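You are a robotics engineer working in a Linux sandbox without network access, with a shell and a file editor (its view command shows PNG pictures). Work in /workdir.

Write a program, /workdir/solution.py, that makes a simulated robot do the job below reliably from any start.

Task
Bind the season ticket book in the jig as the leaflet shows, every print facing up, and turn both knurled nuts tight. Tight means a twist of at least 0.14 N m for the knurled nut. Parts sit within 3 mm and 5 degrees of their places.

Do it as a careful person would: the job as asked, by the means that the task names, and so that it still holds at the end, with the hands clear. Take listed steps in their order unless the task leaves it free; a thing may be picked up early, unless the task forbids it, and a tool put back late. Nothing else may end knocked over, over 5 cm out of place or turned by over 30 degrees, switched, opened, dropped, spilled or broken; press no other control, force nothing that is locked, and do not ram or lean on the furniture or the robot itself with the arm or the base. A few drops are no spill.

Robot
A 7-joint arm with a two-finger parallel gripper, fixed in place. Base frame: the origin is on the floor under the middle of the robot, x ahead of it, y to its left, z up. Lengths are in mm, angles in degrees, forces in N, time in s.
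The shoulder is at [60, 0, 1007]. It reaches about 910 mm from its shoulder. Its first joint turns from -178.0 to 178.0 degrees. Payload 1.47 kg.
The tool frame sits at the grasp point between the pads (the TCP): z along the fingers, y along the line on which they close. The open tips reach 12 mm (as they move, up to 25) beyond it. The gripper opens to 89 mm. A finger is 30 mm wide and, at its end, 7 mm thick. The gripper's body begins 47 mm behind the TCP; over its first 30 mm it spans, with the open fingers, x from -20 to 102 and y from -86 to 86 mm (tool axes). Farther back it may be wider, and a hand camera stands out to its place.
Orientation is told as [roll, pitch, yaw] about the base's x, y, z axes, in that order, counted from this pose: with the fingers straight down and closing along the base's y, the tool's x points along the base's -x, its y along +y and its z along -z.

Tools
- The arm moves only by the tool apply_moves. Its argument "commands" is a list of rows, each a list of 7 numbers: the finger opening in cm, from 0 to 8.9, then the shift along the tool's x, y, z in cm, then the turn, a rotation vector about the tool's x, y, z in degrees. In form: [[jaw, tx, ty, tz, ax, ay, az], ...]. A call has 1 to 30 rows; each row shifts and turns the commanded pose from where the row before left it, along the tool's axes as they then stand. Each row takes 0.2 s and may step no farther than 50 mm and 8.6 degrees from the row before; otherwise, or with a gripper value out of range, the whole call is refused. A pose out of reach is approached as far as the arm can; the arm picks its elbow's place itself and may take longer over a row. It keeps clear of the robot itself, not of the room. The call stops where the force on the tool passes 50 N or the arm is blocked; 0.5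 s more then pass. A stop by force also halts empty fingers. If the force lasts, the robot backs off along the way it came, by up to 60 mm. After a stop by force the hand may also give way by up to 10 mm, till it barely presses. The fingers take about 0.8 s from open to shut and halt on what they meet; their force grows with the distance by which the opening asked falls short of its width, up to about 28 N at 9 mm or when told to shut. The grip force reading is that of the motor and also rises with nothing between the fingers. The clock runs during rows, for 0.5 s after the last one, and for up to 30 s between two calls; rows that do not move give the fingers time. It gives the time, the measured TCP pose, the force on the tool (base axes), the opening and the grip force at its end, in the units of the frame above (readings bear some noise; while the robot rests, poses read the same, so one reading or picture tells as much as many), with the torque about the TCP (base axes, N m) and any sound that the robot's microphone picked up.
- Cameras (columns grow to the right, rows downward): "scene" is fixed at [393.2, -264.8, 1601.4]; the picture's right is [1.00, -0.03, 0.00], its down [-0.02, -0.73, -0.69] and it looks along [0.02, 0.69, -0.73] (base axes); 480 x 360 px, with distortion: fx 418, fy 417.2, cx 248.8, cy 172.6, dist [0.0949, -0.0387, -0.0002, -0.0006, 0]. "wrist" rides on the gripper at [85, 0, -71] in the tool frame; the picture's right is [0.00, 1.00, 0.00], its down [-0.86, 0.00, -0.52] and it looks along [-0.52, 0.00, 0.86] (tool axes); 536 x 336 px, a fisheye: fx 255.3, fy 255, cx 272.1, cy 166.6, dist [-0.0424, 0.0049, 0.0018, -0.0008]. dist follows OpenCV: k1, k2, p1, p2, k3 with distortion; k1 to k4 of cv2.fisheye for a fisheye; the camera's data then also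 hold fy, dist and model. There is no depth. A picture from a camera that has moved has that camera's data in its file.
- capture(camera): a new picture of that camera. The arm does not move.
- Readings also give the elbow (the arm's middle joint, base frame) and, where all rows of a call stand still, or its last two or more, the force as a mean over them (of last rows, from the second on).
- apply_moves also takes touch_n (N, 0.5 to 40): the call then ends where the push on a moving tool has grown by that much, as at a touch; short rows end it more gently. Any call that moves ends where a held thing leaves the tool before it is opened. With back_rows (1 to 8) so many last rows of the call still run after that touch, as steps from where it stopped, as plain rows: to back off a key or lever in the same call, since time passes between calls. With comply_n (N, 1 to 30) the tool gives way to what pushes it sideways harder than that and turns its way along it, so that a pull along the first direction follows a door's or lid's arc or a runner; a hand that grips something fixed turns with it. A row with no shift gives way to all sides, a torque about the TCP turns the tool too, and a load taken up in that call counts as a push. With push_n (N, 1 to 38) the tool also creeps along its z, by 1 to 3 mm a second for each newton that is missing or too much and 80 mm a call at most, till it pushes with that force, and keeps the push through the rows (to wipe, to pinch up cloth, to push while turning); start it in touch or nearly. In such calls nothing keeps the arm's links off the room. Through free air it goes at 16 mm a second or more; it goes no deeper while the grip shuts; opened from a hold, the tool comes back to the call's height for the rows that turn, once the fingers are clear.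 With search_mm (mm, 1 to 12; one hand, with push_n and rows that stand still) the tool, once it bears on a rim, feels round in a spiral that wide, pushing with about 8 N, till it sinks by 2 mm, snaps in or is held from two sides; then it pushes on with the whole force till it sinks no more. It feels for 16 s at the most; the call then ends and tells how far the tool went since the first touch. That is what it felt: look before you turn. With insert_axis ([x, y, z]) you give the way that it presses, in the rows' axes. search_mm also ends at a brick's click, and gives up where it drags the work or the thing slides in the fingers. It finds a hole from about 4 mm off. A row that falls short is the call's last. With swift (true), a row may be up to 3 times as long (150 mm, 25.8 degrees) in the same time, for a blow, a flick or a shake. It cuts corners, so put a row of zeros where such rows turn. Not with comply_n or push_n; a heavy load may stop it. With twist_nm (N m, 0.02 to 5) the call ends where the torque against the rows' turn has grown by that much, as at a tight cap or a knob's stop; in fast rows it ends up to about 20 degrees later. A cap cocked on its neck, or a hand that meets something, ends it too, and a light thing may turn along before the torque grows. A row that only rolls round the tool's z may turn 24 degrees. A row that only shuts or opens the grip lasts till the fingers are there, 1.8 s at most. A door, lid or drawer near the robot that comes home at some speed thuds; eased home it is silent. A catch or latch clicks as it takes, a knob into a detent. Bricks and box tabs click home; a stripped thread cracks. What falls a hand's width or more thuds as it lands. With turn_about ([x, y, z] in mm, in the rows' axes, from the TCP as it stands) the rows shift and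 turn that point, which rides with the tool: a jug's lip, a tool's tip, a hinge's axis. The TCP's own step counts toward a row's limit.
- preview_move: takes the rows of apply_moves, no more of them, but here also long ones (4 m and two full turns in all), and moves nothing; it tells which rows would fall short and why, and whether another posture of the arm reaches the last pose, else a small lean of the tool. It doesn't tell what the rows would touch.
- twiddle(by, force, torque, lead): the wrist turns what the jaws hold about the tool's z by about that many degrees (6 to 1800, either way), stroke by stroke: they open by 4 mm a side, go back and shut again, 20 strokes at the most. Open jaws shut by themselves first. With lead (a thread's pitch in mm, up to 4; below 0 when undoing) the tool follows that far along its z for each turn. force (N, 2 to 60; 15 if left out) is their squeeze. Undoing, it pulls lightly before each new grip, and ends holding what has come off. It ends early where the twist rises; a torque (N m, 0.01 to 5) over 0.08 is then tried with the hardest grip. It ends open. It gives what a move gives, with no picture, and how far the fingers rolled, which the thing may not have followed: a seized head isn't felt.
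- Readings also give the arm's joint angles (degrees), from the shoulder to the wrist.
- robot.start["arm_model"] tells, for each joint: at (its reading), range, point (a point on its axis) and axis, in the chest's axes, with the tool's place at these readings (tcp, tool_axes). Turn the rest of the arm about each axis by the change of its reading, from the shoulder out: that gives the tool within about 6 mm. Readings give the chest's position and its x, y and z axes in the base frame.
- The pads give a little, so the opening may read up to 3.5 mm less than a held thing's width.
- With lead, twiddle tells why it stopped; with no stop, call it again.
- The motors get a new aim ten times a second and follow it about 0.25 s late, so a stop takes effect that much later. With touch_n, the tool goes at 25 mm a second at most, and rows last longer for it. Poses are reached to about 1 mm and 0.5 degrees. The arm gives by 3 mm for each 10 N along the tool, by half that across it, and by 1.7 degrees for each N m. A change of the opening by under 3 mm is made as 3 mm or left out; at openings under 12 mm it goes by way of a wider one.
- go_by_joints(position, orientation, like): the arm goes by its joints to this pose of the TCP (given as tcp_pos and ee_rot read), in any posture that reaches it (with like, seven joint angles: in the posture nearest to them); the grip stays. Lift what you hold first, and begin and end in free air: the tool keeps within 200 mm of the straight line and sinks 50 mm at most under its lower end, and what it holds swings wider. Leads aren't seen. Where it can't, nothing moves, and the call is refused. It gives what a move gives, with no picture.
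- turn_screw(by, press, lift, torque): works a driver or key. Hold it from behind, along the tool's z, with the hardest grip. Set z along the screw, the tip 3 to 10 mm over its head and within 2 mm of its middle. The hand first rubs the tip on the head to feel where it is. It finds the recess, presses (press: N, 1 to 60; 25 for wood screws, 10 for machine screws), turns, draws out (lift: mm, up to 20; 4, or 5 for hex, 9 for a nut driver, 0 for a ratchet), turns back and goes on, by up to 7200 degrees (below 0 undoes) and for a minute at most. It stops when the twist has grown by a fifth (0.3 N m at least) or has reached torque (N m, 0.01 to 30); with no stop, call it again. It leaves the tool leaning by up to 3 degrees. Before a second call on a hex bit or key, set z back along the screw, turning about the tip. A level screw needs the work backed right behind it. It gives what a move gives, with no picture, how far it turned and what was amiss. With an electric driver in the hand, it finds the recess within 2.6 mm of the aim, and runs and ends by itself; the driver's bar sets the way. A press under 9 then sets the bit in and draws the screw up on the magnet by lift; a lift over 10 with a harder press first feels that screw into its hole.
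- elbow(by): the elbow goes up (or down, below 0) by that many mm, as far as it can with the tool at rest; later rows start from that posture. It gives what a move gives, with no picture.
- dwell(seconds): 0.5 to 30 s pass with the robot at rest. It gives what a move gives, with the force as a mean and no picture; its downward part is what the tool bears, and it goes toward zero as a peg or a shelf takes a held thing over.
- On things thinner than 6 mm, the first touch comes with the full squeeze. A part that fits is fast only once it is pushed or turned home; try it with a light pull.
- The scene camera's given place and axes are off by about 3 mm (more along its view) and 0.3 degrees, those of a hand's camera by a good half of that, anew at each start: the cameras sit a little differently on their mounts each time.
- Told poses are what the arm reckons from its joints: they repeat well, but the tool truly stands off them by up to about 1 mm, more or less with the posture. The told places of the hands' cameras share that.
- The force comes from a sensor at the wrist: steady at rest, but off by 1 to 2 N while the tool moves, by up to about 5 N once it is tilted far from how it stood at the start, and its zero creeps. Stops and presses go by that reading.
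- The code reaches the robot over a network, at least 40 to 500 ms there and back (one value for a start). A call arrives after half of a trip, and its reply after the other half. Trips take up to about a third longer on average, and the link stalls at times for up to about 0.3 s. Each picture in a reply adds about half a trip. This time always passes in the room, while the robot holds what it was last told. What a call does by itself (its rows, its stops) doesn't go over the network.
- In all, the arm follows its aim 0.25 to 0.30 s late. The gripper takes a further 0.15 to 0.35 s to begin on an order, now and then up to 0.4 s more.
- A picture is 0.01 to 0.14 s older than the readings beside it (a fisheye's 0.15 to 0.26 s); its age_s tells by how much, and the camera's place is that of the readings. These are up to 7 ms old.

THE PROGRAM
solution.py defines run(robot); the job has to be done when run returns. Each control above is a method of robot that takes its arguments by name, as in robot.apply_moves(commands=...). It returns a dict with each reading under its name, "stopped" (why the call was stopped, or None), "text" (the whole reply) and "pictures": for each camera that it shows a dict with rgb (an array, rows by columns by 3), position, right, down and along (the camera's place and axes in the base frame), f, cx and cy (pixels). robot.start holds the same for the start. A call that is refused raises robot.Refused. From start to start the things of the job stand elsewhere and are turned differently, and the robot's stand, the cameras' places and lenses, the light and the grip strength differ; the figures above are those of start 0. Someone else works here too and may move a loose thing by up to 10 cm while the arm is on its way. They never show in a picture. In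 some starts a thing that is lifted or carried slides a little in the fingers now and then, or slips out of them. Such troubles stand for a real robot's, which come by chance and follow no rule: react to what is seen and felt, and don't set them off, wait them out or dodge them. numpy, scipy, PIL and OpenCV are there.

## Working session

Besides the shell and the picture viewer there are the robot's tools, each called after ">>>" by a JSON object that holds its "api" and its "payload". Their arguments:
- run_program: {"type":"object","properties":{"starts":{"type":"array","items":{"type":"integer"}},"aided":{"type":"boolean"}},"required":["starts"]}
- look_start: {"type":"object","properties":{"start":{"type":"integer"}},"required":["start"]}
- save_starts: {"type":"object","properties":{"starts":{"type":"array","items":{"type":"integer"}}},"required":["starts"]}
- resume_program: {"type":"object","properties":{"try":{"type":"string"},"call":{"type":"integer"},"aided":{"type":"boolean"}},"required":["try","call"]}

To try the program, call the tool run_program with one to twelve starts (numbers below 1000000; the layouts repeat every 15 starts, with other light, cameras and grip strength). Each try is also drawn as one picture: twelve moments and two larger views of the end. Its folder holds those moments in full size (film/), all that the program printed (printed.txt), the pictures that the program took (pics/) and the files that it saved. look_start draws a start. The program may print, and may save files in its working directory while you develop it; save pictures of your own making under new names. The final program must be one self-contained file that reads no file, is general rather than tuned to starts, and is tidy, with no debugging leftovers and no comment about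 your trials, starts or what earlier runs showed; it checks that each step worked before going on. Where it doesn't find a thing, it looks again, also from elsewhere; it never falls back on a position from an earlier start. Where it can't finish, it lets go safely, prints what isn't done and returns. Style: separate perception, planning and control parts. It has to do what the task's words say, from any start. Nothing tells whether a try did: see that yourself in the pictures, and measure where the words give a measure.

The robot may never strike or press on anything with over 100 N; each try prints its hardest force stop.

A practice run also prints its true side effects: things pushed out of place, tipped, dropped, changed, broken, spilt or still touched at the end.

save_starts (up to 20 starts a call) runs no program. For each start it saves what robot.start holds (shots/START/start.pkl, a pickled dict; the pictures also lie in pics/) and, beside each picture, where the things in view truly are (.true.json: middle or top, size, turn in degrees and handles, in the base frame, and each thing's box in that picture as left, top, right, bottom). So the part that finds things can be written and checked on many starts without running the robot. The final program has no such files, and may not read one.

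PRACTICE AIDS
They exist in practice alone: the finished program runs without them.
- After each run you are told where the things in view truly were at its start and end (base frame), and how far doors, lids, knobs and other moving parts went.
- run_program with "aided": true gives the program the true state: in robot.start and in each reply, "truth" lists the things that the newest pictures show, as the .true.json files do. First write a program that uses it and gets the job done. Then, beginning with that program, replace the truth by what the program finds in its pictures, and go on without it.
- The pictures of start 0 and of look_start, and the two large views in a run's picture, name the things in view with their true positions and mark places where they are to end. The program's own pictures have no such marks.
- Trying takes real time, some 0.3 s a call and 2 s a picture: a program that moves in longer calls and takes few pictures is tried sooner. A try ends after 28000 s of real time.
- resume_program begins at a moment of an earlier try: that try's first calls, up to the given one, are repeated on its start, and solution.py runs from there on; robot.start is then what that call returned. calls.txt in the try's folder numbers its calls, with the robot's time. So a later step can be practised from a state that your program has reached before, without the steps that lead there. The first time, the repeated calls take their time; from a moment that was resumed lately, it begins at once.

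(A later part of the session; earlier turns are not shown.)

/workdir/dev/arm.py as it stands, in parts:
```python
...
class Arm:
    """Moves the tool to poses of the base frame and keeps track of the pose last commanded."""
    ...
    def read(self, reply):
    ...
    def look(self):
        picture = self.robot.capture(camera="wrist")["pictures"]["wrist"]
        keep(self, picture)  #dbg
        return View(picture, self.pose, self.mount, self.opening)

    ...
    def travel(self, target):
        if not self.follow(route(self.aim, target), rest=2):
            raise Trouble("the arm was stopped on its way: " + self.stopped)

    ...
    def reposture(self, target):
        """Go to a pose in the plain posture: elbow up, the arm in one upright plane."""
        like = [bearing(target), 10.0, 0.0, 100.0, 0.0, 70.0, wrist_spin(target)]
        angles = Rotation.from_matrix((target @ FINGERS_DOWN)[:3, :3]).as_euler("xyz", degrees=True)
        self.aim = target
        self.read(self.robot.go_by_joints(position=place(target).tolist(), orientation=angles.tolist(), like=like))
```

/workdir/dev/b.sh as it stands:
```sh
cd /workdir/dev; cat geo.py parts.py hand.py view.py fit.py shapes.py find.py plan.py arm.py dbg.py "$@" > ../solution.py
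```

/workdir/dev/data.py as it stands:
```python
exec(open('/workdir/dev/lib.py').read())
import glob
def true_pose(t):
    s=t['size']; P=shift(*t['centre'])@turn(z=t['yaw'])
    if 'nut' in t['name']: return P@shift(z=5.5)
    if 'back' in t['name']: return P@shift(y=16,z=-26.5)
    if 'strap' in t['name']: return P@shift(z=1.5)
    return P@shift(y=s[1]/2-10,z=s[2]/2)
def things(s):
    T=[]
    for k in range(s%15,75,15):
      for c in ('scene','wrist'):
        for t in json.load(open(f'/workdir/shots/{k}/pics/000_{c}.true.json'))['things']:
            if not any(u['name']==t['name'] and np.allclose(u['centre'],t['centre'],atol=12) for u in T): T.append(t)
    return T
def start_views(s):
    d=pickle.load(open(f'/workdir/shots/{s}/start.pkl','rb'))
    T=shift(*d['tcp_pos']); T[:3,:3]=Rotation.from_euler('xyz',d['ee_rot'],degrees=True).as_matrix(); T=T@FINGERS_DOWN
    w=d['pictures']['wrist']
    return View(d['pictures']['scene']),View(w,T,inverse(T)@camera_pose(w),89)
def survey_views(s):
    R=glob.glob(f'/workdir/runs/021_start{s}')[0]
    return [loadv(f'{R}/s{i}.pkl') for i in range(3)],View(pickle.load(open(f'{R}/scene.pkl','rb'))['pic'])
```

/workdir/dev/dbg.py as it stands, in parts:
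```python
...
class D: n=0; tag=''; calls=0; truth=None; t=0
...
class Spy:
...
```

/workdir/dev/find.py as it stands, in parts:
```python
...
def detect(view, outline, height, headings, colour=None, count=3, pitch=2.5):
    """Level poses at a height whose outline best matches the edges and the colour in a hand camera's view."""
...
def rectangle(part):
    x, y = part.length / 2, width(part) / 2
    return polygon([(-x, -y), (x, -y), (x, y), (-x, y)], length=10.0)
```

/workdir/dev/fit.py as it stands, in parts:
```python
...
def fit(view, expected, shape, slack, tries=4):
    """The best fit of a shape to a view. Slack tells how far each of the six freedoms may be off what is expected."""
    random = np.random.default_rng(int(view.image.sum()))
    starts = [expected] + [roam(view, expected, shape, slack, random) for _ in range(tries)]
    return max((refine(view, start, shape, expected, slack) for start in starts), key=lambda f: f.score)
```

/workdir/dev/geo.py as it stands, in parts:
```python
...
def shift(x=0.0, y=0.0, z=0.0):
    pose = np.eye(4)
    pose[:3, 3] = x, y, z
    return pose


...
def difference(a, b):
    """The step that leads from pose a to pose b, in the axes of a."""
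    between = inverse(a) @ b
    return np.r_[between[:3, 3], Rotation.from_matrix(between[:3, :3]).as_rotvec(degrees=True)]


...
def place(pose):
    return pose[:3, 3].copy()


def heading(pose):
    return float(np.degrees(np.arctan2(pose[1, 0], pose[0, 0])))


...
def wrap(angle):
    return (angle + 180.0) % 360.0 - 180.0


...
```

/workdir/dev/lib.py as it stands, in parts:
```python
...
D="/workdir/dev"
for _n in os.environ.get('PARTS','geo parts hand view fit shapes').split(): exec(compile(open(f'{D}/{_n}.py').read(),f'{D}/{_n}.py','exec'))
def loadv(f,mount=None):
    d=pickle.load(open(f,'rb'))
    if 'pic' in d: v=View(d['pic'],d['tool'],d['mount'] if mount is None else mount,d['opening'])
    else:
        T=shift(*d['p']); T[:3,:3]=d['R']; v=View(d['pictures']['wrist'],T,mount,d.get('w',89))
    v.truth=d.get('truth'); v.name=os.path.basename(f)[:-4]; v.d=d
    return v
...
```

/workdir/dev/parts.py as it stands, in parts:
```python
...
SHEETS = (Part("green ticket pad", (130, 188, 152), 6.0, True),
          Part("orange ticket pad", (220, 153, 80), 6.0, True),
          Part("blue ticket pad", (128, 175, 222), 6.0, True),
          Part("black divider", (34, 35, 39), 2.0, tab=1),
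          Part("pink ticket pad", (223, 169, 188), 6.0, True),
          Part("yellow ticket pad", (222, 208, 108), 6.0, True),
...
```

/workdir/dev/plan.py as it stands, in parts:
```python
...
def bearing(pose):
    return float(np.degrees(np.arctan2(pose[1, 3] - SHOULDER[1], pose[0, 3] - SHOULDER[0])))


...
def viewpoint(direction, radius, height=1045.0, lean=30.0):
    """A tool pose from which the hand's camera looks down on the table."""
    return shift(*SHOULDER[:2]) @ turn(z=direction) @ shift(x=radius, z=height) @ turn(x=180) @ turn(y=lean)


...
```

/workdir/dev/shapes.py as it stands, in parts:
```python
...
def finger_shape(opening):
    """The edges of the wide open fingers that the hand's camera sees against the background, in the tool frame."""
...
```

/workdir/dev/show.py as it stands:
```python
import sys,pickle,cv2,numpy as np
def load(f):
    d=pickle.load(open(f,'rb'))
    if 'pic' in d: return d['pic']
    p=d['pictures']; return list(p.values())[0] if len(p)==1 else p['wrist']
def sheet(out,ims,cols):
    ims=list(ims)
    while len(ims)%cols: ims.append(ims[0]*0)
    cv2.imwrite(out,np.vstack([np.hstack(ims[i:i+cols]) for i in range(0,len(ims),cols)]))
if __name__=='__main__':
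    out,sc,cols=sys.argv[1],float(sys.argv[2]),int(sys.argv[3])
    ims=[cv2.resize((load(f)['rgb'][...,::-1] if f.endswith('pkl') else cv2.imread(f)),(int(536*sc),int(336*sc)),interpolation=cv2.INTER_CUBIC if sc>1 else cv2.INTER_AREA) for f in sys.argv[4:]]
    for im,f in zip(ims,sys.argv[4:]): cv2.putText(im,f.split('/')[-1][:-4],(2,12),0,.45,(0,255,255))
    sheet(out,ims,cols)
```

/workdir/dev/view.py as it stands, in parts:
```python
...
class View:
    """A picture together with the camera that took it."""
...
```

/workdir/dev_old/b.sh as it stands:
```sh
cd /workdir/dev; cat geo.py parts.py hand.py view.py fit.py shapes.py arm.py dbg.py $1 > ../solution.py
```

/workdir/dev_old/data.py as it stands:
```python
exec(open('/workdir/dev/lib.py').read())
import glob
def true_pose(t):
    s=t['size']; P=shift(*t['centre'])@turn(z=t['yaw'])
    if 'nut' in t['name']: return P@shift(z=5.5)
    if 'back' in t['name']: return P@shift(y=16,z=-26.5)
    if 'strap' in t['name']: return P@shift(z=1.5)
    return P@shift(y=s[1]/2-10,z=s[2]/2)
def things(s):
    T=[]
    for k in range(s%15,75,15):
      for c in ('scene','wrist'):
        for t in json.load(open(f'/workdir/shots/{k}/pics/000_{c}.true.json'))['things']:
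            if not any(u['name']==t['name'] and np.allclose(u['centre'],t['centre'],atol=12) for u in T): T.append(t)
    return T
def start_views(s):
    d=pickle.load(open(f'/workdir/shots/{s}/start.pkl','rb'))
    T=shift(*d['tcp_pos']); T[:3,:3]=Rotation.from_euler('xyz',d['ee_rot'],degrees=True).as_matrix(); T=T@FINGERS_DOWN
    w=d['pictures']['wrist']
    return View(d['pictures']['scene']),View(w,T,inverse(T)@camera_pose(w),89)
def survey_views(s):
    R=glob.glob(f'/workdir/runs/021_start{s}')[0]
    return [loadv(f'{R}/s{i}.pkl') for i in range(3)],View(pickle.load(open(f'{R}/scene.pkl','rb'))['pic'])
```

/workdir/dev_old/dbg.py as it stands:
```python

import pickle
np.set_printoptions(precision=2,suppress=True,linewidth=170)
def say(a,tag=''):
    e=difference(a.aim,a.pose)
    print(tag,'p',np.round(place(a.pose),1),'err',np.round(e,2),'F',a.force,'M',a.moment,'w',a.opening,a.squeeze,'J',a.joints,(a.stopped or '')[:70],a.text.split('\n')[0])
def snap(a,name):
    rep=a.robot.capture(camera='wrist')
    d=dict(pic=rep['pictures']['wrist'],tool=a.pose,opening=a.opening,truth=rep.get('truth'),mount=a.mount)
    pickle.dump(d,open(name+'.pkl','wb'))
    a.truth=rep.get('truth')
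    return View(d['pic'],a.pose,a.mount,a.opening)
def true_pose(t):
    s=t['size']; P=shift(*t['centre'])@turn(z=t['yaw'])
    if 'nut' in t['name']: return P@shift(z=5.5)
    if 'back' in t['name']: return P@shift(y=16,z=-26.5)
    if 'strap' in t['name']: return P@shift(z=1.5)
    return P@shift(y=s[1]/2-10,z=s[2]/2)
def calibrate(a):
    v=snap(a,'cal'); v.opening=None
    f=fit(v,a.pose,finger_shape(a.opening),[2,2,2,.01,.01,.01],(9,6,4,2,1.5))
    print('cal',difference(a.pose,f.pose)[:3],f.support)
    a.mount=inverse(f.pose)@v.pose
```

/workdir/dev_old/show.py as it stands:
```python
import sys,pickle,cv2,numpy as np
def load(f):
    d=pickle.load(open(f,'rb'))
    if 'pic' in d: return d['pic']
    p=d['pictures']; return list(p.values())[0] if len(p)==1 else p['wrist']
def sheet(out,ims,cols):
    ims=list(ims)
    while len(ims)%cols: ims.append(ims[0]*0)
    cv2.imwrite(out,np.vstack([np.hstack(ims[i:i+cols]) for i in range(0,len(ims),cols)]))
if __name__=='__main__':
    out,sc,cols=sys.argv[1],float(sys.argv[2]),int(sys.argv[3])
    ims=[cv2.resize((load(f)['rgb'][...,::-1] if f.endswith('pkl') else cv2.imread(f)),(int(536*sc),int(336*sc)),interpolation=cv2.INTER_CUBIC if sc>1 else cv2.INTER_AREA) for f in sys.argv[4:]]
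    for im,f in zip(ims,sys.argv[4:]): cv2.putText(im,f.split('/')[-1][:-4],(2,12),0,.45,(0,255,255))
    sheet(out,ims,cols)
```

>>> {"api": "resume_program", "payload": {"try": "023_start1", "call": 244, "aided": true}}

```text
start 1: the program ran to its end; ended at 441 s after 15 calls; force stops 1, the hardest at 50 N; side effects: none; picture: runs/024_start1/film.png
truly, at the start (base frame, mm): back cover middle [228.0, 526.0, 785.0], turned -36.0 degrees; green ticket pad middle [530.0, 242.0, 758.0], turned -46.0 degrees; orange ticket pad middle [39.0, 555.0, 758.0], turned -36.0 degrees; blue ticket pad middle [710.0, 179.0, 758.0], turned -46.0 degrees; black divider middle [582.0, 56.0, 756.0], turned -46.0 degrees; pink ticket pad middle [141.0, 696.0, 758.0], turned -36.0 degrees; yellow ticket pad middle [467.0, 181.0, 758.0], turned -46.0 degrees; purple ticket pad middle [178.0, 455.0, 758.0], turned -36.0 degrees; white divider middle [88.0, 622.0, 756.0], turned -36.0 degrees; front cover middle [647.0, 119.0, 756.0], turned -46.0 degrees; binding strap middle [279.0, 597.0, 756.0], turned -36.0 degrees; knurled nut middle [336.0, 297.0, 745.0], turned 147.0 degrees; knurled nut middle [313.0, 333.0, 745.0], turned -130.0 degrees; ribbed board middle [589.0, 180.0, 747.0], turned -46.0 degrees
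truly, at the end (base frame, mm): back cover middle [396.0, 397.0, 782.0], turned -45.0 degrees; green ticket pad middle [396.0, 396.0, 759.0], turned -45.0 degrees; orange ticket pad middle [396.0, 398.0, 765.0], turned -45.0 degrees; blue ticket pad middle [396.0, 398.0, 771.0], turned -45.0 degrees; black divider middle [393.0, 395.0, 775.0], turned -45.0 degrees; pink ticket pad middle [396.0, 397.0, 779.0], turned -45.0 degrees; yellow ticket pad middle [396.0, 398.0, 785.0], turned -45.0 degrees; purple ticket pad middle [340.0, 339.0, 750.0], turned -45.0 degrees; white divider middle [88.0, 622.0, 756.0], turned -36.0 degrees; front cover middle [646.0, 127.0, 756.0], turned -47.0 degrees; binding strap middle [279.0, 597.0, 756.0], turned -36.0 degrees; knurled nut middle [336.0, 297.0, 745.0], turned 147.0 degrees; knurled nut middle [312.0, 332.0, 745.0], turned -130.0 degrees; ribbed board middle [588.0, 189.0, 747.0], turned -47.0 degrees; box leaflet middle [715.0, 397.0, 873.0], turned 135.0 degrees; ribbed board middle [159.0, 576.0, 747.0], turned -36.0 degrees
truly, parts that move: teal box right lid wing turns from 90 (shut) to 0 (open) degrees: 0 at the start, 0 to 0 on the way, 0 at the end
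[6 p0 412s] touch -2.0 z 823.5 F [ 0.3  0.4 -0.4] M [-0.05  0.04  0.01] w 0.0 
[7 p0 414s] push5 -13.8 z 811.7 F [-0.4  0.1  1.6] M [ 0.01 -0.1   0.  ] w 0.0 
[8 p0 416s] push12 -14.1 z 811.4 F [-3.  -3.7 13.4] M [-0.09  0.21 -0.02] w 0.0 
[10 p0 419s] touch -10.9 z 814.6 F [-0.1  0.5 -0.1] M [-0.05 -0.02 -0.01] w 0.0 
[11 p0 436s] feel -14.1 [ 1.41  1.67 14.1   0.4   0.1   0.35] z 811.4 F [-1.8  0.3  3.4] M [-0.02  0.01  0.  ] w 0.0 
[13 p0 439s] touch -5.1 z 820.4 F [-0.4  0.  -0.4] M [ 0.   -0.06  0.01] w 0.0 
[15 p1 441s] [([279.0, 597.0, 756.0], [755.0, 758.0], -36.0, 0)]
```

```bash
cd /workdir/dev; python3 - <<'E'
import pickle,numpy as np
r=[]
for s in range(75):
    d=pickle.load(open(f'/workdir/shots/{s}/start.pkl','rb'))['pictures']
    w=d['wrist']['rgb'][40:200,120:420].reshape(-1,3); c=d['scene']['rgb'].reshape(-1,3)
    r.append((int(np.median(w[:,1])),int(np.median(c[:,1])),s,s%15,int(np.median(w[:,0])*100/max(1,np.median(w[:,2])))))
print(sorted(r))
E
cat > e17.py <<'E'
def run(robot):
    robot=Spy(robot); a=Arm(robot)
    p=robot.start['pictures']['scene']; o=np.array(p['position']); d=np.array(p['along']); b=bearing(shift(*o+d*(750-o[2])/d[2]))
    a.reposture(viewpoint(b-32,450,1060,0)); D.tag='survey'
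    for k,(db,r) in enumerate(((-32,560),(0,560),(32,560),(32,440),(0,440),(-32,440))):
        a.travel(viewpoint(b+db,r)); a.look()
        if k in (3,5): pickle.dump(dict(pic=robot.capture(camera='scene')['pictures']['scene']),open(f'scene{k}.pkl','wb'))
E
sh b.sh e17.py
```

```text
[(85, 126, 52, 7, 164), (94, 107, 31, 1, 232), (95, 112, 60, 0, 180), (97, 128, 72, 12, 151), (101, 128, 13, 13, 191), (102, 132, 68, 8, 156), (103, 150, 65, 5, 190), (104, 165, 57, 12, 177), (105, 115, 30, 0, 165), (106, 133, 38, 8, 172), (108, 124, 66, 6, 157), (111, 120, 58, 13, 160), (111, 121, 27, 12, 137), (112, 134, 50, 5, 130), (113, 127, 61, 1, 195), (116, 133, 23, 8, 175), (118, 137, 8, 8, 145), (119, 143, 49, 4, 159), (120, 131, 7, 7, 170), (123, 91, 46, 1, 180), (123, 139, 1, 1, 158), (124, 122, 21, 6, 150), (126, 147, 51, 6, 153), (128, 142, 33, 3, 186), (129, 147, 40, 10, 144), (131, 133, 63, 3, 158), (131, 148, 64, 4, 153), (131, 153, 28, 13, 143), (132, 112, 73, 13, 170), (133, 142, 0, 0, 149), (135, 122, 42, 12, 130), (137, 148, 9, 9, 193), (137, 171, 2, 2, 163), (139, 117, 36, 6, 147), (139, 126, 16, 1, 167), (141, 153, 69, 9, 182), (145, 154, 12, 12, 132), (146, 135, 14, 14, 130), (146, 153, 41, 11, 155), (146, 176, 19, 4, 135), (148, 168, 35, 5, 159), (149, 113, 22, 7, 157), (149, 163, 5, 5, 166), (150, 122, 59, 14, 135), (150, 142, 17, 2, 169), (151, 170, 24, 9, 152), (153, 161, 43, 13, 170), (153, 164, 10, 10, 150), (154, 149, 67, 7, 157), (155, 132, 71, 11, 156), (156, 156, 48, 3, 183), (157, 132, 20, 5, 138), (158, 115, 6, 6, 142), (158, 137, 37, 7, 142), (158, 143, 45, 0, 133), (159, 129, 25, 10, 190), (160, 127, 34, 4, 146), (161, 129, 44, 14, 137), (161, 135, 32, 2, 126), (163, 124, 26, 11, 152), (163, 133, 4, 4, 129), (165, 145, 56, 11, 150), (166, 154, 53, 8,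 139), (166, 168, 74, 14, 146), (166, 173, 47, 2, 173), (168, 136, 18, 3, 180), (169, 133, 70, 10, 174), (169, 169, 55, 10, 131), (170, 146, 54, 9, 125), (175, 118, 15, 0, 139), (181, 149, 62, 2, 141), (181, 167, 3, 3, 162), (196, 163, 29, 14, 147), (200, 145, 39, 9, 156), (254, 150, 11, 11, 115)]
```

>>> {"api": "run_program", "payload": {"starts": [52,31,72,13,68,65,46,29,39,11,62,18]}}

```text
start 52: the program ran to its end; ended at 26 s after 15 calls; force stops 0; side effects: none; picture: runs/025_start52/film.png
truly, at the start (base frame, mm): back cover middle [356.0, 306.0, 770.0], turned -63.0 degrees; green ticket pad middle [503.0, 193.0, 758.0], turned -49.0 degrees; orange ticket pad middle [52.0, 592.0, 758.0], turned -50.0 degrees; blue ticket pad middle [680.0, 123.0, 758.0], turned -49.0 degrees; black divider middle [547.0, 6.0, 756.0], turned -49.0 degrees; pink ticket pad middle [186.0, 703.0, 758.0], turned -50.0 degrees; yellow ticket pad middle [437.0, 136.0, 758.0], turned -49.0 degrees; purple ticket pad middle [161.0, 461.0, 758.0], turned -50.0 degrees; white divider middle [116.0, 645.0, 756.0], turned -50.0 degrees; front cover middle [615.0, 66.0, 756.0], turned -49.0 degrees; binding strap middle [295.0, 573.0, 756.0], turned -50.0 degrees; knurled nut middle [94.0, 417.0, 745.0], turned 19.0 degrees; knurled nut middle [443.0, 504.0, 745.0], turned 66.0 degrees; ribbed board middle [559.0, 130.0, 747.0], turned -49.0 degrees; box leaflet middle [715.0, 397.0, 873.0], turned 135.0 degrees
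truly, at the end (base frame, mm): back cover middle [356.0, 306.0, 770.0], turned -63.0 degrees; green ticket pad middle [503.0, 193.0, 758.0], turned -49.0 degrees; orange ticket pad middle [52.0, 592.0, 758.0], turned -50.0 degrees; blue ticket pad middle [680.0, 123.0, 758.0], turned -49.0 degrees; black divider middle [547.0, 6.0, 756.0], turned -49.0 degrees; pink ticket pad middle [186.0, 703.0, 758.0], turned -50.0 degrees; yellow ticket pad middle [437.0, 136.0, 758.0], turned -49.0 degrees; purple ticket pad middle [161.0, 461.0, 758.0], turned -50.0 degrees; white divider middle [116.0, 645.0, 756.0], turned -50.0 degrees; front cover middle [615.0, 66.0, 756.0], turned -49.0 degrees; binding strap middle [295.0, 573.0, 756.0], turned -50.0 degrees; knurled nut middle [94.0, 417.0, 745.0], turned 19.0 degrees; knurled nut middle [443.0, 504.0, 745.0], turned 66.0 degrees; ribbed board middle [559.0, 130.0, 747.0], turned -49.0 degrees; box leaflet middle [715.0, 397.0, 873.0], turned 135.0 degrees

start 31: the program ran to its end; ended at 23 s after 15 calls; force stops 0; side effects: none; picture: runs/025_start31/film.png
truly, at the start (base frame, mm): back cover middle [228.0, 526.0, 785.0], turned -36.0 degrees; green ticket pad middle [530.0, 242.0, 758.0], turned -46.0 degrees; orange ticket pad middle [39.0, 555.0, 758.0], turned -36.0 degrees; blue ticket pad middle [710.0, 179.0, 758.0], turned -46.0 degrees; black divider middle [582.0, 56.0, 756.0], turned -46.0 degrees; pink ticket pad middle [141.0, 696.0, 758.0], turned -36.0 degrees; yellow ticket pad middle [467.0, 181.0, 758.0], turned -46.0 degrees; purple ticket pad middle [178.0, 455.0, 758.0], turned -36.0 degrees; white divider middle [88.0, 622.0, 756.0], turned -36.0 degrees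; front cover middle [647.0, 119.0, 756.0], turned -46.0 degrees; binding strap middle [279.0, 597.0, 756.0], turned -36.0 degrees; knurled nut middle [336.0, 297.0, 745.0], turned 147.0 degrees; knurled nut middle [313.0, 333.0, 745.0], turned -130.0 degrees; ribbed board middle [159.0, 576.0, 747.0], turned -36.0 degrees; ticket book leaflet middle [386.0, 731.0, 873.0], turned -43.0 degrees
truly, at the end (base frame, mm): back cover middle [228.0, 526.0, 785.0], turned -36.0 degrees; green ticket pad middle [530.0, 242.0, 758.0], turned -46.0 degrees; orange ticket pad middle [39.0, 555.0, 758.0], turned -36.0 degrees; blue ticket pad middle [710.0, 179.0, 758.0], turned -46.0 degrees; black divider middle [582.0, 56.0, 756.0], turned -46.0 degrees; pink ticket pad middle [141.0, 696.0, 758.0], turned -36.0 degrees; yellow ticket pad middle [467.0, 181.0, 758.0], turned -46.0 degrees; purple ticket pad middle [178.0, 455.0, 758.0], turned -36.0 degrees; white divider middle [88.0, 622.0, 756.0], turned -36.0 degrees; front cover middle [647.0, 119.0, 756.0], turned -46.0 degrees; binding strap middle [279.0, 597.0, 756.0], turned -36.0 degrees; knurled nut middle [313.0, 333.0, 745.0], turned -130.0 degrees; ribbed board middle [589.0, 180.0, 747.0], turned -46.0 degrees

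start 72: the program ran to its end; ended at 24 s after 15 calls; force stops 0; side effects: none; picture: runs/025_start72/film.png
truly, at the start (base frame, mm): back cover middle [389.0, 415.0, 777.0], turned 17.0 degrees; green ticket pad middle [577.0, 305.0, 758.0], turned -46.0 degrees; orange ticket pad middle [105.0, 648.0, 758.0], turned -46.0 degrees; blue ticket pad middle [758.0, 245.0, 758.0], turned -46.0 degrees; black divider middle [631.0, 121.0, 756.0], turned -46.0 degrees; pink ticket pad middle [230.0, 769.0, 758.0], turned -46.0 degrees; yellow ticket pad middle [515.0, 245.0, 758.0], turned -46.0 degrees; purple ticket pad middle [223.0, 526.0, 758.0], turned -46.0 degrees; white divider middle [165.0, 706.0, 756.0], turned -46.0 degrees; front cover middle [696.0, 184.0, 756.0], turned -46.0 degrees; binding strap middle [348.0, 647.0, 756.0], turned -46.0 degrees; knurled nut middle [374.0, 348.0, 745.0], turned -70.0 degrees; knurled nut middle [460.0, 562.0, 745.0], turned 30.0 degrees; ribbed board middle [636.0, 245.0, 747.0], turned -46.0 degrees; ribbed board middle [227.0, 647.0, 747.0], turned -46.0 degrees
truly, at the end (base frame, mm): back cover middle [389.0, 415.0, 777.0], turned 17.0 degrees; green ticket pad middle [577.0, 305.0, 758.0], turned -46.0 degrees; orange ticket pad middle [105.0, 648.0, 758.0], turned -46.0 degrees; blue ticket pad middle [758.0, 245.0, 758.0], turned -46.0 degrees; black divider middle [631.0, 121.0, 756.0], turned -46.0 degrees; pink ticket pad middle [230.0, 769.0, 758.0], turned -46.0 degrees; yellow ticket pad middle [515.0, 245.0, 758.0], turned -46.0 degrees; purple ticket pad middle [223.0, 526.0, 758.0], turned -46.0 degrees; white divider middle [165.0, 706.0, 756.0], turned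 -46.0 degrees; front cover middle [696.0, 184.0, 756.0], turned -46.0 degrees; binding strap middle [348.0, 647.0, 756.0], turned -46.0 degrees; knurled nut middle [374.0, 348.0, 745.0], turned -70.0 degrees; knurled nut middle [460.0, 562.0, 745.0], turned 30.0 degrees; ribbed board middle [636.0, 245.0, 747.0], turned -46.0 degrees

start 13: the program ran to its end; ended at 19 s after 15 calls; force stops 0; side effects: none; picture: runs/025_start13/film.png
truly, at the start (base frame, mm): back cover middle [88.0, 513.0, 770.0], turned -40.0 degrees; green ticket pad middle [543.0, 271.0, 758.0], turned -50.0 degrees; orange ticket pad middle [55.0, 649.0, 758.0], turned -45.0 degrees; blue ticket pad middle [719.0, 196.0, 758.0], turned -50.0 degrees; black divider middle [583.0, 82.0, 756.0], turned -50.0 degrees; pink ticket pad middle [178.0, 772.0, 758.0], turned -45.0 degrees; yellow ticket pad middle [476.0, 215.0, 758.0], turned -50.0 degrees; purple ticket pad middle [175.0, 529.0, 758.0], turned -45.0 degrees; white divider middle [114.0, 708.0, 756.0], turned -45.0 degrees; front cover middle [652.0, 140.0, 756.0], turned -50.0 degrees; binding strap middle [298.0, 652.0, 756.0], turned -45.0 degrees; knurled nut middle [517.0, 410.0, 745.0], turned 60.0 degrees; knurled nut middle [460.0, 108.0, 745.0], turned 149.0 degrees; ribbed board middle [177.0, 651.0, 747.0], turned -45.0 degrees
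truly, at the end (base frame, mm): back cover middle [88.0, 513.0, 770.0], turned -40.0 degrees; green ticket pad middle [543.0, 271.0, 758.0], turned -50.0 degrees; orange ticket pad middle [55.0, 649.0, 758.0], turned -45.0 degrees; blue ticket pad middle [719.0, 196.0, 758.0], turned -50.0 degrees; black divider middle [583.0, 82.0, 756.0], turned -50.0 degrees; pink ticket pad middle [178.0, 772.0, 758.0], turned -45.0 degrees; yellow ticket pad middle [476.0, 215.0, 758.0], turned -50.0 degrees; purple ticket pad middle [175.0, 529.0, 758.0], turned -45.0 degrees; white divider middle [114.0, 708.0, 756.0], turned -45.0 degrees; front cover middle [652.0, 140.0, 756.0], turned -50.0 degrees; binding strap middle [298.0, 652.0, 756.0], turned -45.0 degrees; knurled nut middle [517.0, 410.0, 745.0], turned 60.0 degrees; knurled nut middle [460.0, 108.0, 745.0], turned 149.0 degrees; ribbed board middle [597.0, 206.0, 747.0], turned -50.0 degrees

start 68: the program ran to its end; ended at 21 s after 15 calls; force stops 0; side effects: none; picture: runs/025_start68/film.png
truly, at the start (base frame, mm): back cover middle [230.0, 616.0, 785.0], turned -49.0 degrees; green ticket pad middle [549.0, 334.0, 758.0], turned -60.0 degrees; orange ticket pad middle [52.0, 686.0, 758.0], turned -49.0 degrees; blue ticket pad middle [710.0, 231.0, 758.0], turned -60.0 degrees; black divider middle [557.0, 141.0, 756.0], turned -60.0 degrees; pink ticket pad middle [183.0, 801.0, 758.0], turned -49.0 degrees; yellow ticket pad middle [474.0, 290.0, 758.0], turned -60.0 degrees; purple ticket pad middle [165.0, 559.0, 758.0], turned -49.0 degrees; white divider middle [115.0, 742.0, 756.0], turned -49.0 degrees; front cover middle [635.0, 187.0, 756.0], turned -60.0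 degrees; binding strap middle [295.0, 674.0, 756.0], turned -49.0 degrees; knurled nut middle [343.0, 441.0, 745.0], turned 178.0 degrees; knurled nut middle [527.0, 542.0, 745.0], turned -162.0 degrees; ribbed board middle [592.0, 260.0, 747.0], turned -60.0 degrees; ribbed board middle [174.0, 680.0, 747.0], turned -49.0 degrees
truly, at the end (base frame, mm): back cover middle [230.0, 616.0, 785.0], turned -49.0 degrees; green ticket pad middle [549.0, 334.0, 758.0], turned -60.0 degrees; orange ticket pad middle [52.0, 686.0, 758.0], turned -49.0 degrees; blue ticket pad middle [710.0, 231.0, 758.0], turned -60.0 degrees; black divider middle [557.0, 141.0, 756.0], turned -60.0 degrees; pink ticket pad middle [183.0, 801.0, 758.0], turned -49.0 degrees; yellow ticket pad middle [474.0, 290.0, 758.0], turned -60.0 degrees; purple ticket pad middle [165.0, 559.0, 758.0], turned -49.0 degrees; white divider middle [115.0, 742.0, 756.0], turned -49.0 degrees; front cover middle [635.0, 187.0, 756.0], turned -60.0 degrees; binding strap middle [295.0, 674.0, 756.0], turned -49.0 degrees; knurled nut middle [343.0, 441.0, 745.0], turned 178.0 degrees; knurled nut middle [527.0, 542.0, 745.0], turned -162.0 degrees; ribbed board middle [592.0, 260.0, 747.0], turned -60.0 degrees

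start 65: the program ran to its end; ended at 21 s after 15 calls; force stops 0; side effects: none; picture: runs/025_start65/film.png
truly, at the start (base frame, mm): back cover middle [225.0, 527.0, 785.0], turned -74.0 degrees; green ticket pad middle [555.0, 272.0, 758.0], turned -45.0 degrees; orange ticket pad middle [48.0, 645.0, 758.0], turned -57.0 degrees; blue ticket pad middle [737.0, 214.0, 758.0], turned -45.0 degrees; black divider middle [611.0, 88.0, 756.0], turned -45.0 degrees; pink ticket pad middle [195.0, 738.0, 758.0], turned -57.0 degrees; yellow ticket pad middle [494.0, 211.0, 758.0], turned -45.0 degrees; purple ticket pad middle [139.0, 501.0, 758.0], turned -57.0 degrees; white divider middle [118.0, 690.0, 756.0], turned -57.0 degrees; front cover middle [675.0, 152.0, 756.0], turned -45.0 degrees; binding strap middle [286.0, 595.0, 756.0], turned -57.0 degrees; knurled nut middle [417.0, 178.0, 745.0], turned 68.0 degrees; knurled nut middle [486.0, 505.0, 745.0], turned -112.0 degrees; ribbed board middle [167.0, 620.0, 747.0], turned -57.0 degrees; ticket book leaflet middle [421.0, 768.0, 873.0], turned -43.0 degrees
truly, at the end (base frame, mm): back cover middle [225.0, 527.0, 785.0], turned -74.0 degrees; green ticket pad middle [555.0, 272.0, 758.0], turned -45.0 degrees; orange ticket pad middle [48.0, 645.0, 758.0], turned -57.0 degrees; blue ticket pad middle [737.0, 214.0, 758.0], turned -45.0 degrees; black divider middle [611.0, 88.0, 756.0], turned -45.0 degrees; pink ticket pad middle [195.0, 738.0, 758.0], turned -57.0 degrees; yellow ticket pad middle [494.0, 211.0, 758.0], turned -45.0 degrees; purple ticket pad middle [139.0, 501.0, 758.0], turned -57.0 degrees; white divider middle [118.0, 690.0, 756.0], turned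 -57.0 degrees; front cover middle [675.0, 152.0, 756.0], turned -45.0 degrees; binding strap middle [286.0, 595.0, 756.0], turned -57.0 degrees; knurled nut middle [417.0, 178.0, 745.0], turned 68.0 degrees; knurled nut middle [486.0, 505.0, 745.0], turned -112.0 degrees; ribbed board middle [615.0, 212.0, 747.0], turned -45.0 degrees

start 46: the program ran to its end; ended at 23 s after 15 calls; force stops 0; side effects: none; picture: runs/025_start46/film.png
truly, at the start (base frame, mm): back cover middle [228.0, 526.0, 785.0], turned -36.0 degrees; green ticket pad middle [530.0, 242.0, 758.0], turned -46.0 degrees; orange ticket pad middle [39.0, 555.0, 758.0], turned -36.0 degrees; blue ticket pad middle [710.0, 179.0, 758.0], turned -46.0 degrees; black divider middle [582.0, 56.0, 756.0], turned -46.0 degrees; pink ticket pad middle [141.0, 696.0, 758.0], turned -36.0 degrees; yellow ticket pad middle [467.0, 181.0, 758.0], turned -46.0 degrees; purple ticket pad middle [178.0, 455.0, 758.0], turned -36.0 degrees; white divider middle [88.0, 622.0, 756.0], turned -36.0 degrees; front cover middle [647.0, 119.0, 756.0], turned -46.0 degrees; binding strap middle [279.0, 597.0, 756.0], turned -36.0 degrees; knurled nut middle [336.0, 297.0, 745.0], turned 147.0 degrees; knurled nut middle [313.0, 333.0, 745.0], turned -130.0 degrees; ribbed board middle [589.0, 180.0, 747.0], turned -46.0 degrees; box leaflet middle [715.0, 397.0, 873.0], turned 135.0 degrees
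truly, at the end (base frame, mm): back cover middle [228.0, 526.0, 785.0], turned -36.0 degrees; green ticket pad middle [530.0, 242.0, 758.0], turned -46.0 degrees; orange ticket pad middle [39.0, 555.0, 758.0], turned -36.0 degrees; blue ticket pad middle [710.0, 179.0, 758.0], turned -46.0 degrees; black divider middle [582.0, 56.0, 756.0], turned -46.0 degrees; pink ticket pad middle [141.0, 696.0, 758.0], turned -36.0 degrees; yellow ticket pad middle [467.0, 181.0, 758.0], turned -46.0 degrees; purple ticket pad middle [178.0, 455.0, 758.0], turned -36.0 degrees; white divider middle [88.0, 622.0, 756.0], turned -36.0 degrees; front cover middle [647.0, 119.0, 756.0], turned -46.0 degrees; binding strap middle [279.0, 597.0, 756.0], turned -36.0 degrees; knurled nut middle [336.0, 297.0, 745.0], turned 147.0 degrees; knurled nut middle [313.0, 333.0, 745.0], turned -130.0 degrees; ribbed board middle [589.0, 180.0, 747.0], turned -46.0 degrees; box leaflet middle [715.0, 397.0, 873.0], turned 135.0 degrees

start 29: the program ran to its end; ended at 22 s after 15 calls; force stops 0; side effects: none; picture: runs/025_start29/film.png
truly, at the start (base frame, mm): back cover middle [317.0, 423.0, 770.0], turned 95.0 degrees; green ticket pad middle [565.0, 337.0, 758.0], turned -43.0 degrees; orange ticket pad middle [56.0, 672.0, 758.0], turned -46.0 degrees; blue ticket pad middle [748.0, 284.0, 758.0], turned -43.0 degrees; black divider middle [626.0, 155.0, 756.0], turned -43.0 degrees; pink ticket pad middle [182.0, 792.0, 758.0], turned -46.0 degrees; yellow ticket pad middle [505.0, 274.0, 758.0], turned -43.0 degrees; purple ticket pad middle [174.0, 549.0, 758.0], turned -46.0 degrees; white divider middle [116.0, 730.0, 756.0], turned -46.0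 degrees; front cover middle [688.0, 220.0, 756.0], turned -43.0 degrees; binding strap middle [299.0, 669.0, 756.0], turned -46.0 degrees; knurled nut middle [368.0, 320.0, 745.0], turned -22.0 degrees; knurled nut middle [406.0, 372.0, 745.0], turned -153.0 degrees; ribbed board middle [627.0, 279.0, 747.0], turned -43.0 degrees
truly, at the end (base frame, mm): back cover middle [317.0, 423.0, 770.0], turned 95.0 degrees; green ticket pad middle [565.0, 337.0, 758.0], turned -43.0 degrees; orange ticket pad middle [56.0, 672.0, 758.0], turned -46.0 degrees; blue ticket pad middle [748.0, 284.0, 758.0], turned -43.0 degrees; black divider middle [626.0, 155.0, 756.0], turned -43.0 degrees; pink ticket pad middle [182.0, 792.0, 758.0], turned -46.0 degrees; yellow ticket pad middle [505.0, 274.0, 758.0], turned -43.0 degrees; purple ticket pad middle [174.0, 549.0, 758.0], turned -46.0 degrees; white divider middle [116.0, 730.0, 756.0], turned -46.0 degrees; front cover middle [688.0, 220.0, 756.0], turned -43.0 degrees; binding strap middle [299.0, 669.0, 756.0], turned -46.0 degrees; knurled nut middle [368.0, 320.0, 745.0], turned -22.0 degrees; knurled nut middle [406.0, 372.0, 745.0], turned -153.0 degrees; ribbed board middle [627.0, 279.0, 747.0], turned -43.0 degrees

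start 39: the program ran to its end; ended at 24 s after 15 calls; force stops 0; side effects: none; picture: runs/025_start39/film.png
truly, at the start (base frame, mm): back cover middle [213.0, 580.0, 785.0], turned -41.0 degrees; green ticket pad middle [543.0, 283.0, 758.0], turned -41.0 degrees; orange ticket pad middle [28.0, 626.0, 758.0], turned -41.0 degrees; blue ticket pad middle [728.0, 236.0, 758.0], turned -41.0 degrees; black divider middle [611.0, 102.0, 756.0], turned -41.0 degrees; pink ticket pad middle [142.0, 757.0, 758.0], turned -41.0 degrees; yellow ticket pad middle [486.0, 218.0, 758.0], turned -41.0 degrees; purple ticket pad middle [156.0, 515.0, 758.0], turned -41.0 degrees; white divider middle [82.0, 689.0, 756.0], turned -41.0 degrees; front cover middle [671.0, 170.0, 756.0], turned -41.0 degrees; binding strap middle [270.0, 646.0, 756.0], turned -41.0 degrees; knurled nut middle [422.0, 345.0, 745.0], turned -30.0 degrees; knurled nut middle [253.0, 410.0, 745.0], turned -69.0 degrees; ribbed board middle [607.0, 227.0, 747.0], turned -41.0 degrees; box leaflet middle [715.0, 468.0, 873.0], turned 135.0 degrees
truly, at the end (base frame, mm): back cover middle [213.0, 580.0, 785.0], turned -41.0 degrees; green ticket pad middle [543.0, 283.0, 758.0], turned -41.0 degrees; orange ticket pad middle [28.0, 626.0, 758.0], turned -41.0 degrees; blue ticket pad middle [728.0, 236.0, 758.0], turned -41.0 degrees; black divider middle [611.0, 102.0, 756.0], turned -41.0 degrees; pink ticket pad middle [142.0, 757.0, 758.0], turned -41.0 degrees; yellow ticket pad middle [486.0, 218.0, 758.0], turned -41.0 degrees; purple ticket pad middle [156.0, 515.0, 758.0], turned -41.0 degrees; white divider middle [82.0, 689.0, 756.0], turned -41.0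 degrees; front cover middle [671.0, 170.0, 756.0], turned -41.0 degrees; binding strap middle [270.0, 646.0, 756.0], turned -41.0 degrees; knurled nut middle [422.0, 345.0, 745.0], turned -30.0 degrees; knurled nut middle [253.0, 410.0, 745.0], turned -69.0 degrees; ribbed board middle [607.0, 227.0, 747.0], turned -41.0 degrees

start 11: the program ran to its end; ended at 21 s after 15 calls; force stops 0; side effects: none; picture: runs/025_start11/film.png
truly, at the start (base frame, mm): back cover middle [217.0, 558.0, 785.0], turned -45.0 degrees; green ticket pad middle [505.0, 243.0, 758.0], turned -59.0 degrees; orange ticket pad middle [36.0, 618.0, 758.0], turned -45.0 degrees; blue ticket pad middle [667.0, 141.0, 758.0], turned -59.0 degrees; black divider middle [514.0, 51.0, 756.0], turned -59.0 degrees; pink ticket pad middle [159.0, 740.0, 758.0], turned -45.0 degrees; yellow ticket pad middle [430.0, 199.0, 758.0], turned -59.0 degrees; purple ticket pad middle [155.0, 497.0, 758.0], turned -45.0 degrees; white divider middle [95.0, 677.0, 756.0], turned -45.0 degrees; front cover middle [592.0, 97.0, 756.0], turned -59.0 degrees; binding strap middle [279.0, 619.0, 756.0], turned -45.0 degrees; knurled nut middle [-9.0, 558.0, 745.0], turned 20.0 degrees; knurled nut middle [344.0, 337.0, 745.0], turned -82.0 degrees; ribbed board middle [548.0, 170.0, 747.0], turned -59.0 degrees; white slide middle [823.0, -88.0, 771.0], turned -45.0 degrees
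truly, at the end (base frame, mm): back cover middle [217.0, 558.0, 785.0], turned -45.0 degrees; green ticket pad middle [505.0, 243.0, 758.0], turned -59.0 degrees; orange ticket pad middle [36.0, 618.0, 758.0], turned -45.0 degrees; blue ticket pad middle [667.0, 141.0, 758.0], turned -59.0 degrees; black divider middle [514.0, 51.0, 756.0], turned -59.0 degrees; pink ticket pad middle [159.0, 740.0, 758.0], turned -45.0 degrees; yellow ticket pad middle [430.0, 199.0, 758.0], turned -59.0 degrees; purple ticket pad middle [155.0, 497.0, 758.0], turned -45.0 degrees; white divider middle [95.0, 677.0, 756.0], turned -45.0 degrees; front cover middle [592.0, 97.0, 756.0], turned -59.0 degrees; binding strap middle [279.0, 619.0, 756.0], turned -45.0 degrees; knurled nut middle [-9.0, 558.0, 745.0], turned 20.0 degrees; knurled nut middle [344.0, 337.0, 745.0], turned -82.0 degrees; ribbed board middle [548.0, 170.0, 747.0], turned -59.0 degrees; box leaflet middle [680.0, 432.0, 873.0], turned 135.0 degrees

start 62: the program ran to its end; ended at 22 s after 15 calls; force stops 0; side effects: none; picture: runs/025_start62/film.png
truly, at the start (base frame, mm): back cover middle [533.0, 446.0, 782.0], turned 93.0 degrees; green ticket pad middle [493.0, -219.0, 758.0], turned -84.0 degrees; orange ticket pad middle [453.0, 383.0, 758.0], turned -88.0 degrees; blue ticket pad middle [596.0, -380.0, 758.0], turned -84.0 degrees; black divider middle [420.0, -397.0, 756.0], turned -84.0 degrees; pink ticket pad middle [626.0, 389.0, 758.0], turned -88.0 degrees; yellow ticket pad middle [406.0, -228.0, 758.0], turned -84.0 degrees; purple ticket pad middle [459.0, 213.0, 758.0], turned -88.0 degrees; white divider middle [536.0, 386.0, 762.0], turned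 -88.0 degrees; front cover middle [510.0, -388.0, 756.0], turned -84.0 degrees; binding strap middle [633.0, 219.0, 756.0], turned -88.0 degrees; knurled nut middle [720.0, 18.0, 745.0], turned 125.0 degrees; knurled nut middle [355.0, 162.0, 745.0], turned 4.0 degrees; ribbed board middle [501.0, -304.0, 747.0], turned -84.0 degrees
truly, at the end (base frame, mm): back cover middle [533.0, 446.0, 782.0], turned 93.0 degrees; green ticket pad middle [493.0, -219.0, 758.0], turned -84.0 degrees; orange ticket pad middle [453.0, 383.0, 758.0], turned -88.0 degrees; blue ticket pad middle [596.0, -380.0, 758.0], turned -84.0 degrees; black divider middle [420.0, -397.0, 756.0], turned -84.0 degrees; pink ticket pad middle [626.0, 389.0, 758.0], turned -88.0 degrees; yellow ticket pad middle [406.0, -228.0, 758.0], turned -84.0 degrees; purple ticket pad middle [459.0, 213.0, 758.0], turned -88.0 degrees; white divider middle [536.0, 386.0, 762.0], turned -88.0 degrees; front cover middle [510.0, -388.0, 756.0], turned -84.0 degrees; binding strap middle [633.0, 219.0, 756.0], turned -88.0 degrees; knurled nut middle [720.0, 18.0, 745.0], turned 125.0 degrees; knurled nut middle [355.0, 162.0, 745.0], turned 4.0 degrees; ribbed board middle [501.0, -304.0, 747.0], turned -84.0 degrees; box leaflet middle [786.0, -225.0, 873.0], turned 90.0 degrees

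start 18: the program ran to its end; ended at 23 s after 15 calls; force stops 0; side effects: none; picture: runs/025_start18/film.png
truly, at the start (base frame, mm): back cover middle [468.0, 431.0, 770.0], turned -42.0 degrees; green ticket pad middle [508.0, 186.0, 758.0], turned -42.0 degrees; orange ticket pad middle [12.0, 600.0, 758.0], turned -46.0 degrees; blue ticket pad middle [693.0, 136.0, 758.0], turned -42.0 degrees; black divider middle [574.0, 5.0, 756.0], turned -42.0 degrees; pink ticket pad middle [137.0, 720.0, 758.0], turned -46.0 degrees; yellow ticket pad middle [450.0, 122.0, 758.0], turned -42.0 degrees; purple ticket pad middle [130.0, 477.0, 758.0], turned -46.0 degrees; white divider middle [72.0, 658.0, 756.0], turned -46.0 degrees; front cover middle [634.0, 72.0, 756.0], turned -42.0 degrees; binding strap middle [255.0, 598.0, 756.0], turned -46.0 degrees; knurled nut middle [390.0, 285.0, 745.0], turned -97.0 degrees; knurled nut middle [335.0, 269.0, 745.0], turned -37.0 degrees; ticket book leaflet middle [396.0, 705.0, 873.0], turned -44.0 degrees; box leaflet middle [715.0, 397.0, 873.0], turned 135.0 degrees
truly, at the end (base frame, mm): back cover middle [468.0, 431.0, 770.0], turned -42.0 degrees; green ticket pad middle [508.0, 186.0, 758.0], turned -42.0 degrees; orange ticket pad middle [12.0, 600.0, 758.0], turned -46.0 degrees; blue ticket pad middle [693.0, 136.0, 758.0], turned -42.0 degrees; black divider middle [574.0, 5.0, 756.0], turned -42.0 degrees; pink ticket pad middle [137.0, 720.0, 758.0], turned -46.0 degrees; yellow ticket pad middle [450.0, 122.0, 758.0], turned -42.0 degrees; purple ticket pad middle [130.0, 477.0, 758.0], turned -46.0 degrees; white divider middle [72.0, 658.0, 756.0], turned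 -46.0 degrees; front cover middle [634.0, 72.0, 756.0], turned -42.0 degrees; binding strap middle [255.0, 598.0, 756.0], turned -46.0 degrees; knurled nut middle [390.0, 285.0, 745.0], turned -97.0 degrees; knurled nut middle [335.0, 269.0, 745.0], turned -37.0 degrees; ribbed board middle [571.0, 129.0, 747.0], turned -42.0 degrees
```

```bash
ls /workdir/runs | tail -12
```

```text
025_start11
025_start13
025_start18
025_start29
025_start31
025_start39
025_start46
025_start52
025_start62
025_start65
025_start68
025_start72
```

```bash
cd /workdir/dev; cat >> data.py <<'E'
def survey6(s):
    R=glob.glob(f'/workdir/runs/025_start{s}')[0]
    W=[loadv(f) for f in sorted(glob.glob(R+'/00?_survey.pkl'))]
    c=f'/workdir/v/mount{s}.npy'
    if not os.path.exists(c):
        M=[]
        for v in W:
            op=v.opening; v.opening=None; f=fit(v,v.tool,finger_shape(op),np.array([2.5,2.5,2.5,.01,.01,.01])); v.opening=op; M.append(difference(v.tool,f.pose)[:3])
        np.save(c,shift(*-np.median(M,0))@W[0].d['mount'])
    for v in W: v.pose=v.tool@np.load(c)
    return W,[View(pickle.load(open(f'{R}/scene{k}.pkl','rb'))['pic']) for k in (3,5)]
S6=[52,31,72,13,68,65,46,29,39,11,62,18]
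E
sed -i "s/'geo parts hand view fit shapes'/'geo parts hand view fit shapes find plan'/" lib.py
cat > t13.py <<'E'
exec(open('/workdir/dev/data.py').read())
import time
for s in S6:
    W,S=survey6(s); T=things(s); t0=time.time()
    C=[]; 
    for v in W:
        c=detect(v,rectangle(SHEETS[0]),757,np.arange(0,180,5),count=30); C.append(list(zip(c,detect.best)))
    o=[]
    for t in T:
        if t['size'][0]!=140: continue
        b=[(sc,i) for c in C for i,(p,sc) in enumerate(c) if np.linalg.norm(place(p)[:2]-t['centre'][:2])<15 and abs(wrap(2*(heading(p)-t['yaw'])))<20]
        o.append(f"{t['name'][:3]} {max(b)[0]:.2f}/{min(i for _,i in b)}" if b else t['name'][:3]+' --')
    fal=[sc for c in C for p,sc in c if not any(np.linalg.norm(place(p)[:2]-t['centre'][:2])<15 for t in T if t['size'][0]==140)]
    print(s,*o,'false',np.sort(fal)[::-1][[0,5,20]],round(time.time()-t0,1))
E
python3 t13.py; cd ..; python3 dev/show.py v/a.png .7 4 runs/025_start52/00[1256]*.pkl runs/025_start31/00[2345]*.pkl runs/025_start39/00[1256]*.pkl runs/025_start11/00[1346]*.pkl
```

```text
52 bac 0.60/3 gre 0.71/2 ora 0.63/3 blu 0.71/0 bla 0.41/17 pin 0.69/1 yel 0.67/1 pur 0.70/0 whi 0.66/1 fro 0.42/8 false [0.72 0.55 0.45] 5.2
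31 bac -- gre 0.65/1 ora 0.61/4 blu 0.75/0 bla 0.43/2 pin 0.66/1 yel 0.58/1 pur 0.69/0 whi 0.63/2 fro 0.41/10 false [0.5  0.48 0.42] 5.0
72 bac 0.60/2 gre 0.67/1 ora 0.61/3 blu 0.73/0 bla 0.46/2 pin 0.70/0 yel 0.69/0 pur 0.70/0 whi 0.63/3 fro 0.40/13 false [0.68 0.54 0.45] 5.0
13 bac 0.56/5 gre 0.70/0 ora 0.61/2 blu 0.71/0 bla 0.45/11 pin 0.69/0 yel 0.68/1 pur 0.68/0 whi 0.68/1 fro 0.42/15 false [0.68 0.55 0.45] 5.1
68 bac -- gre 0.65/1 ora 0.63/1 blu 0.72/0 bla 0.44/3 pin 0.70/0 yel 0.70/0 pur 0.68/0 whi 0.65/2 fro 0.41/9 false [0.49 0.44 0.41] 5.1
65 bac 0.40/8 gre 0.66/1 ora 0.58/3 blu 0.72/0 bla 0.45/3 pin 0.65/1 yel 0.69/0 pur 0.66/0 whi 0.59/2 fro 0.46/7 false [0.51 0.45 0.41] 5.1
46 bac -- gre 0.69/0 ora 0.62/3 blu 0.69/0 bla 0.45/8 pin 0.71/1 yel 0.65/1 pur 0.71/0 whi 0.66/2 fro 0.42/5 false [0.5  0.45 0.43] 5.0
29 bac 0.59/2 gre 0.71/0 ora 0.67/1 blu 0.72/0 bla 0.47/3 pin 0.71/0 yel 0.70/0 pur 0.71/0 whi 0.65/4 fro 0.48/6 false [0.66 0.54 0.45] 5.0
39 bac -- gre 0.71/0 ora 0.61/2 blu 0.70/0 bla 0.47/4 pin 0.71/0 yel 0.67/1 pur 0.73/0 whi 0.71/1 fro 0.44/7 false [0.5  0.47 0.42] 5.1
11 bac -- gre 0.64/0 ora 0.61/1 blu 0.61/0 bla 0.52/3 pin 0.67/0 yel 0.59/1 pur 0.69/0 whi 0.56/2 fro 0.44/8 false [0.55 0.45 0.41] 5.0
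62 bac 0.49/7 gre 0.67/2 ora 0.62/3 blu 0.73/0 bla 0.49/6 pin 0.68/0 yel 0.70/1 pur 0.67/1 whi 0.50/5 fro 0.42/3 false [0.69 0.51 0.44] 5.0
18 bac 0.60/1 gre 0.68/1 ora 0.66/2 blu 0.71/0 bla 0.51/5 pin 0.70/1 yel 0.67/1 pur 0.71/0 whi 0.66/2 fro 0.42/10 false [0.66 0.55 0.43] 5.1
```

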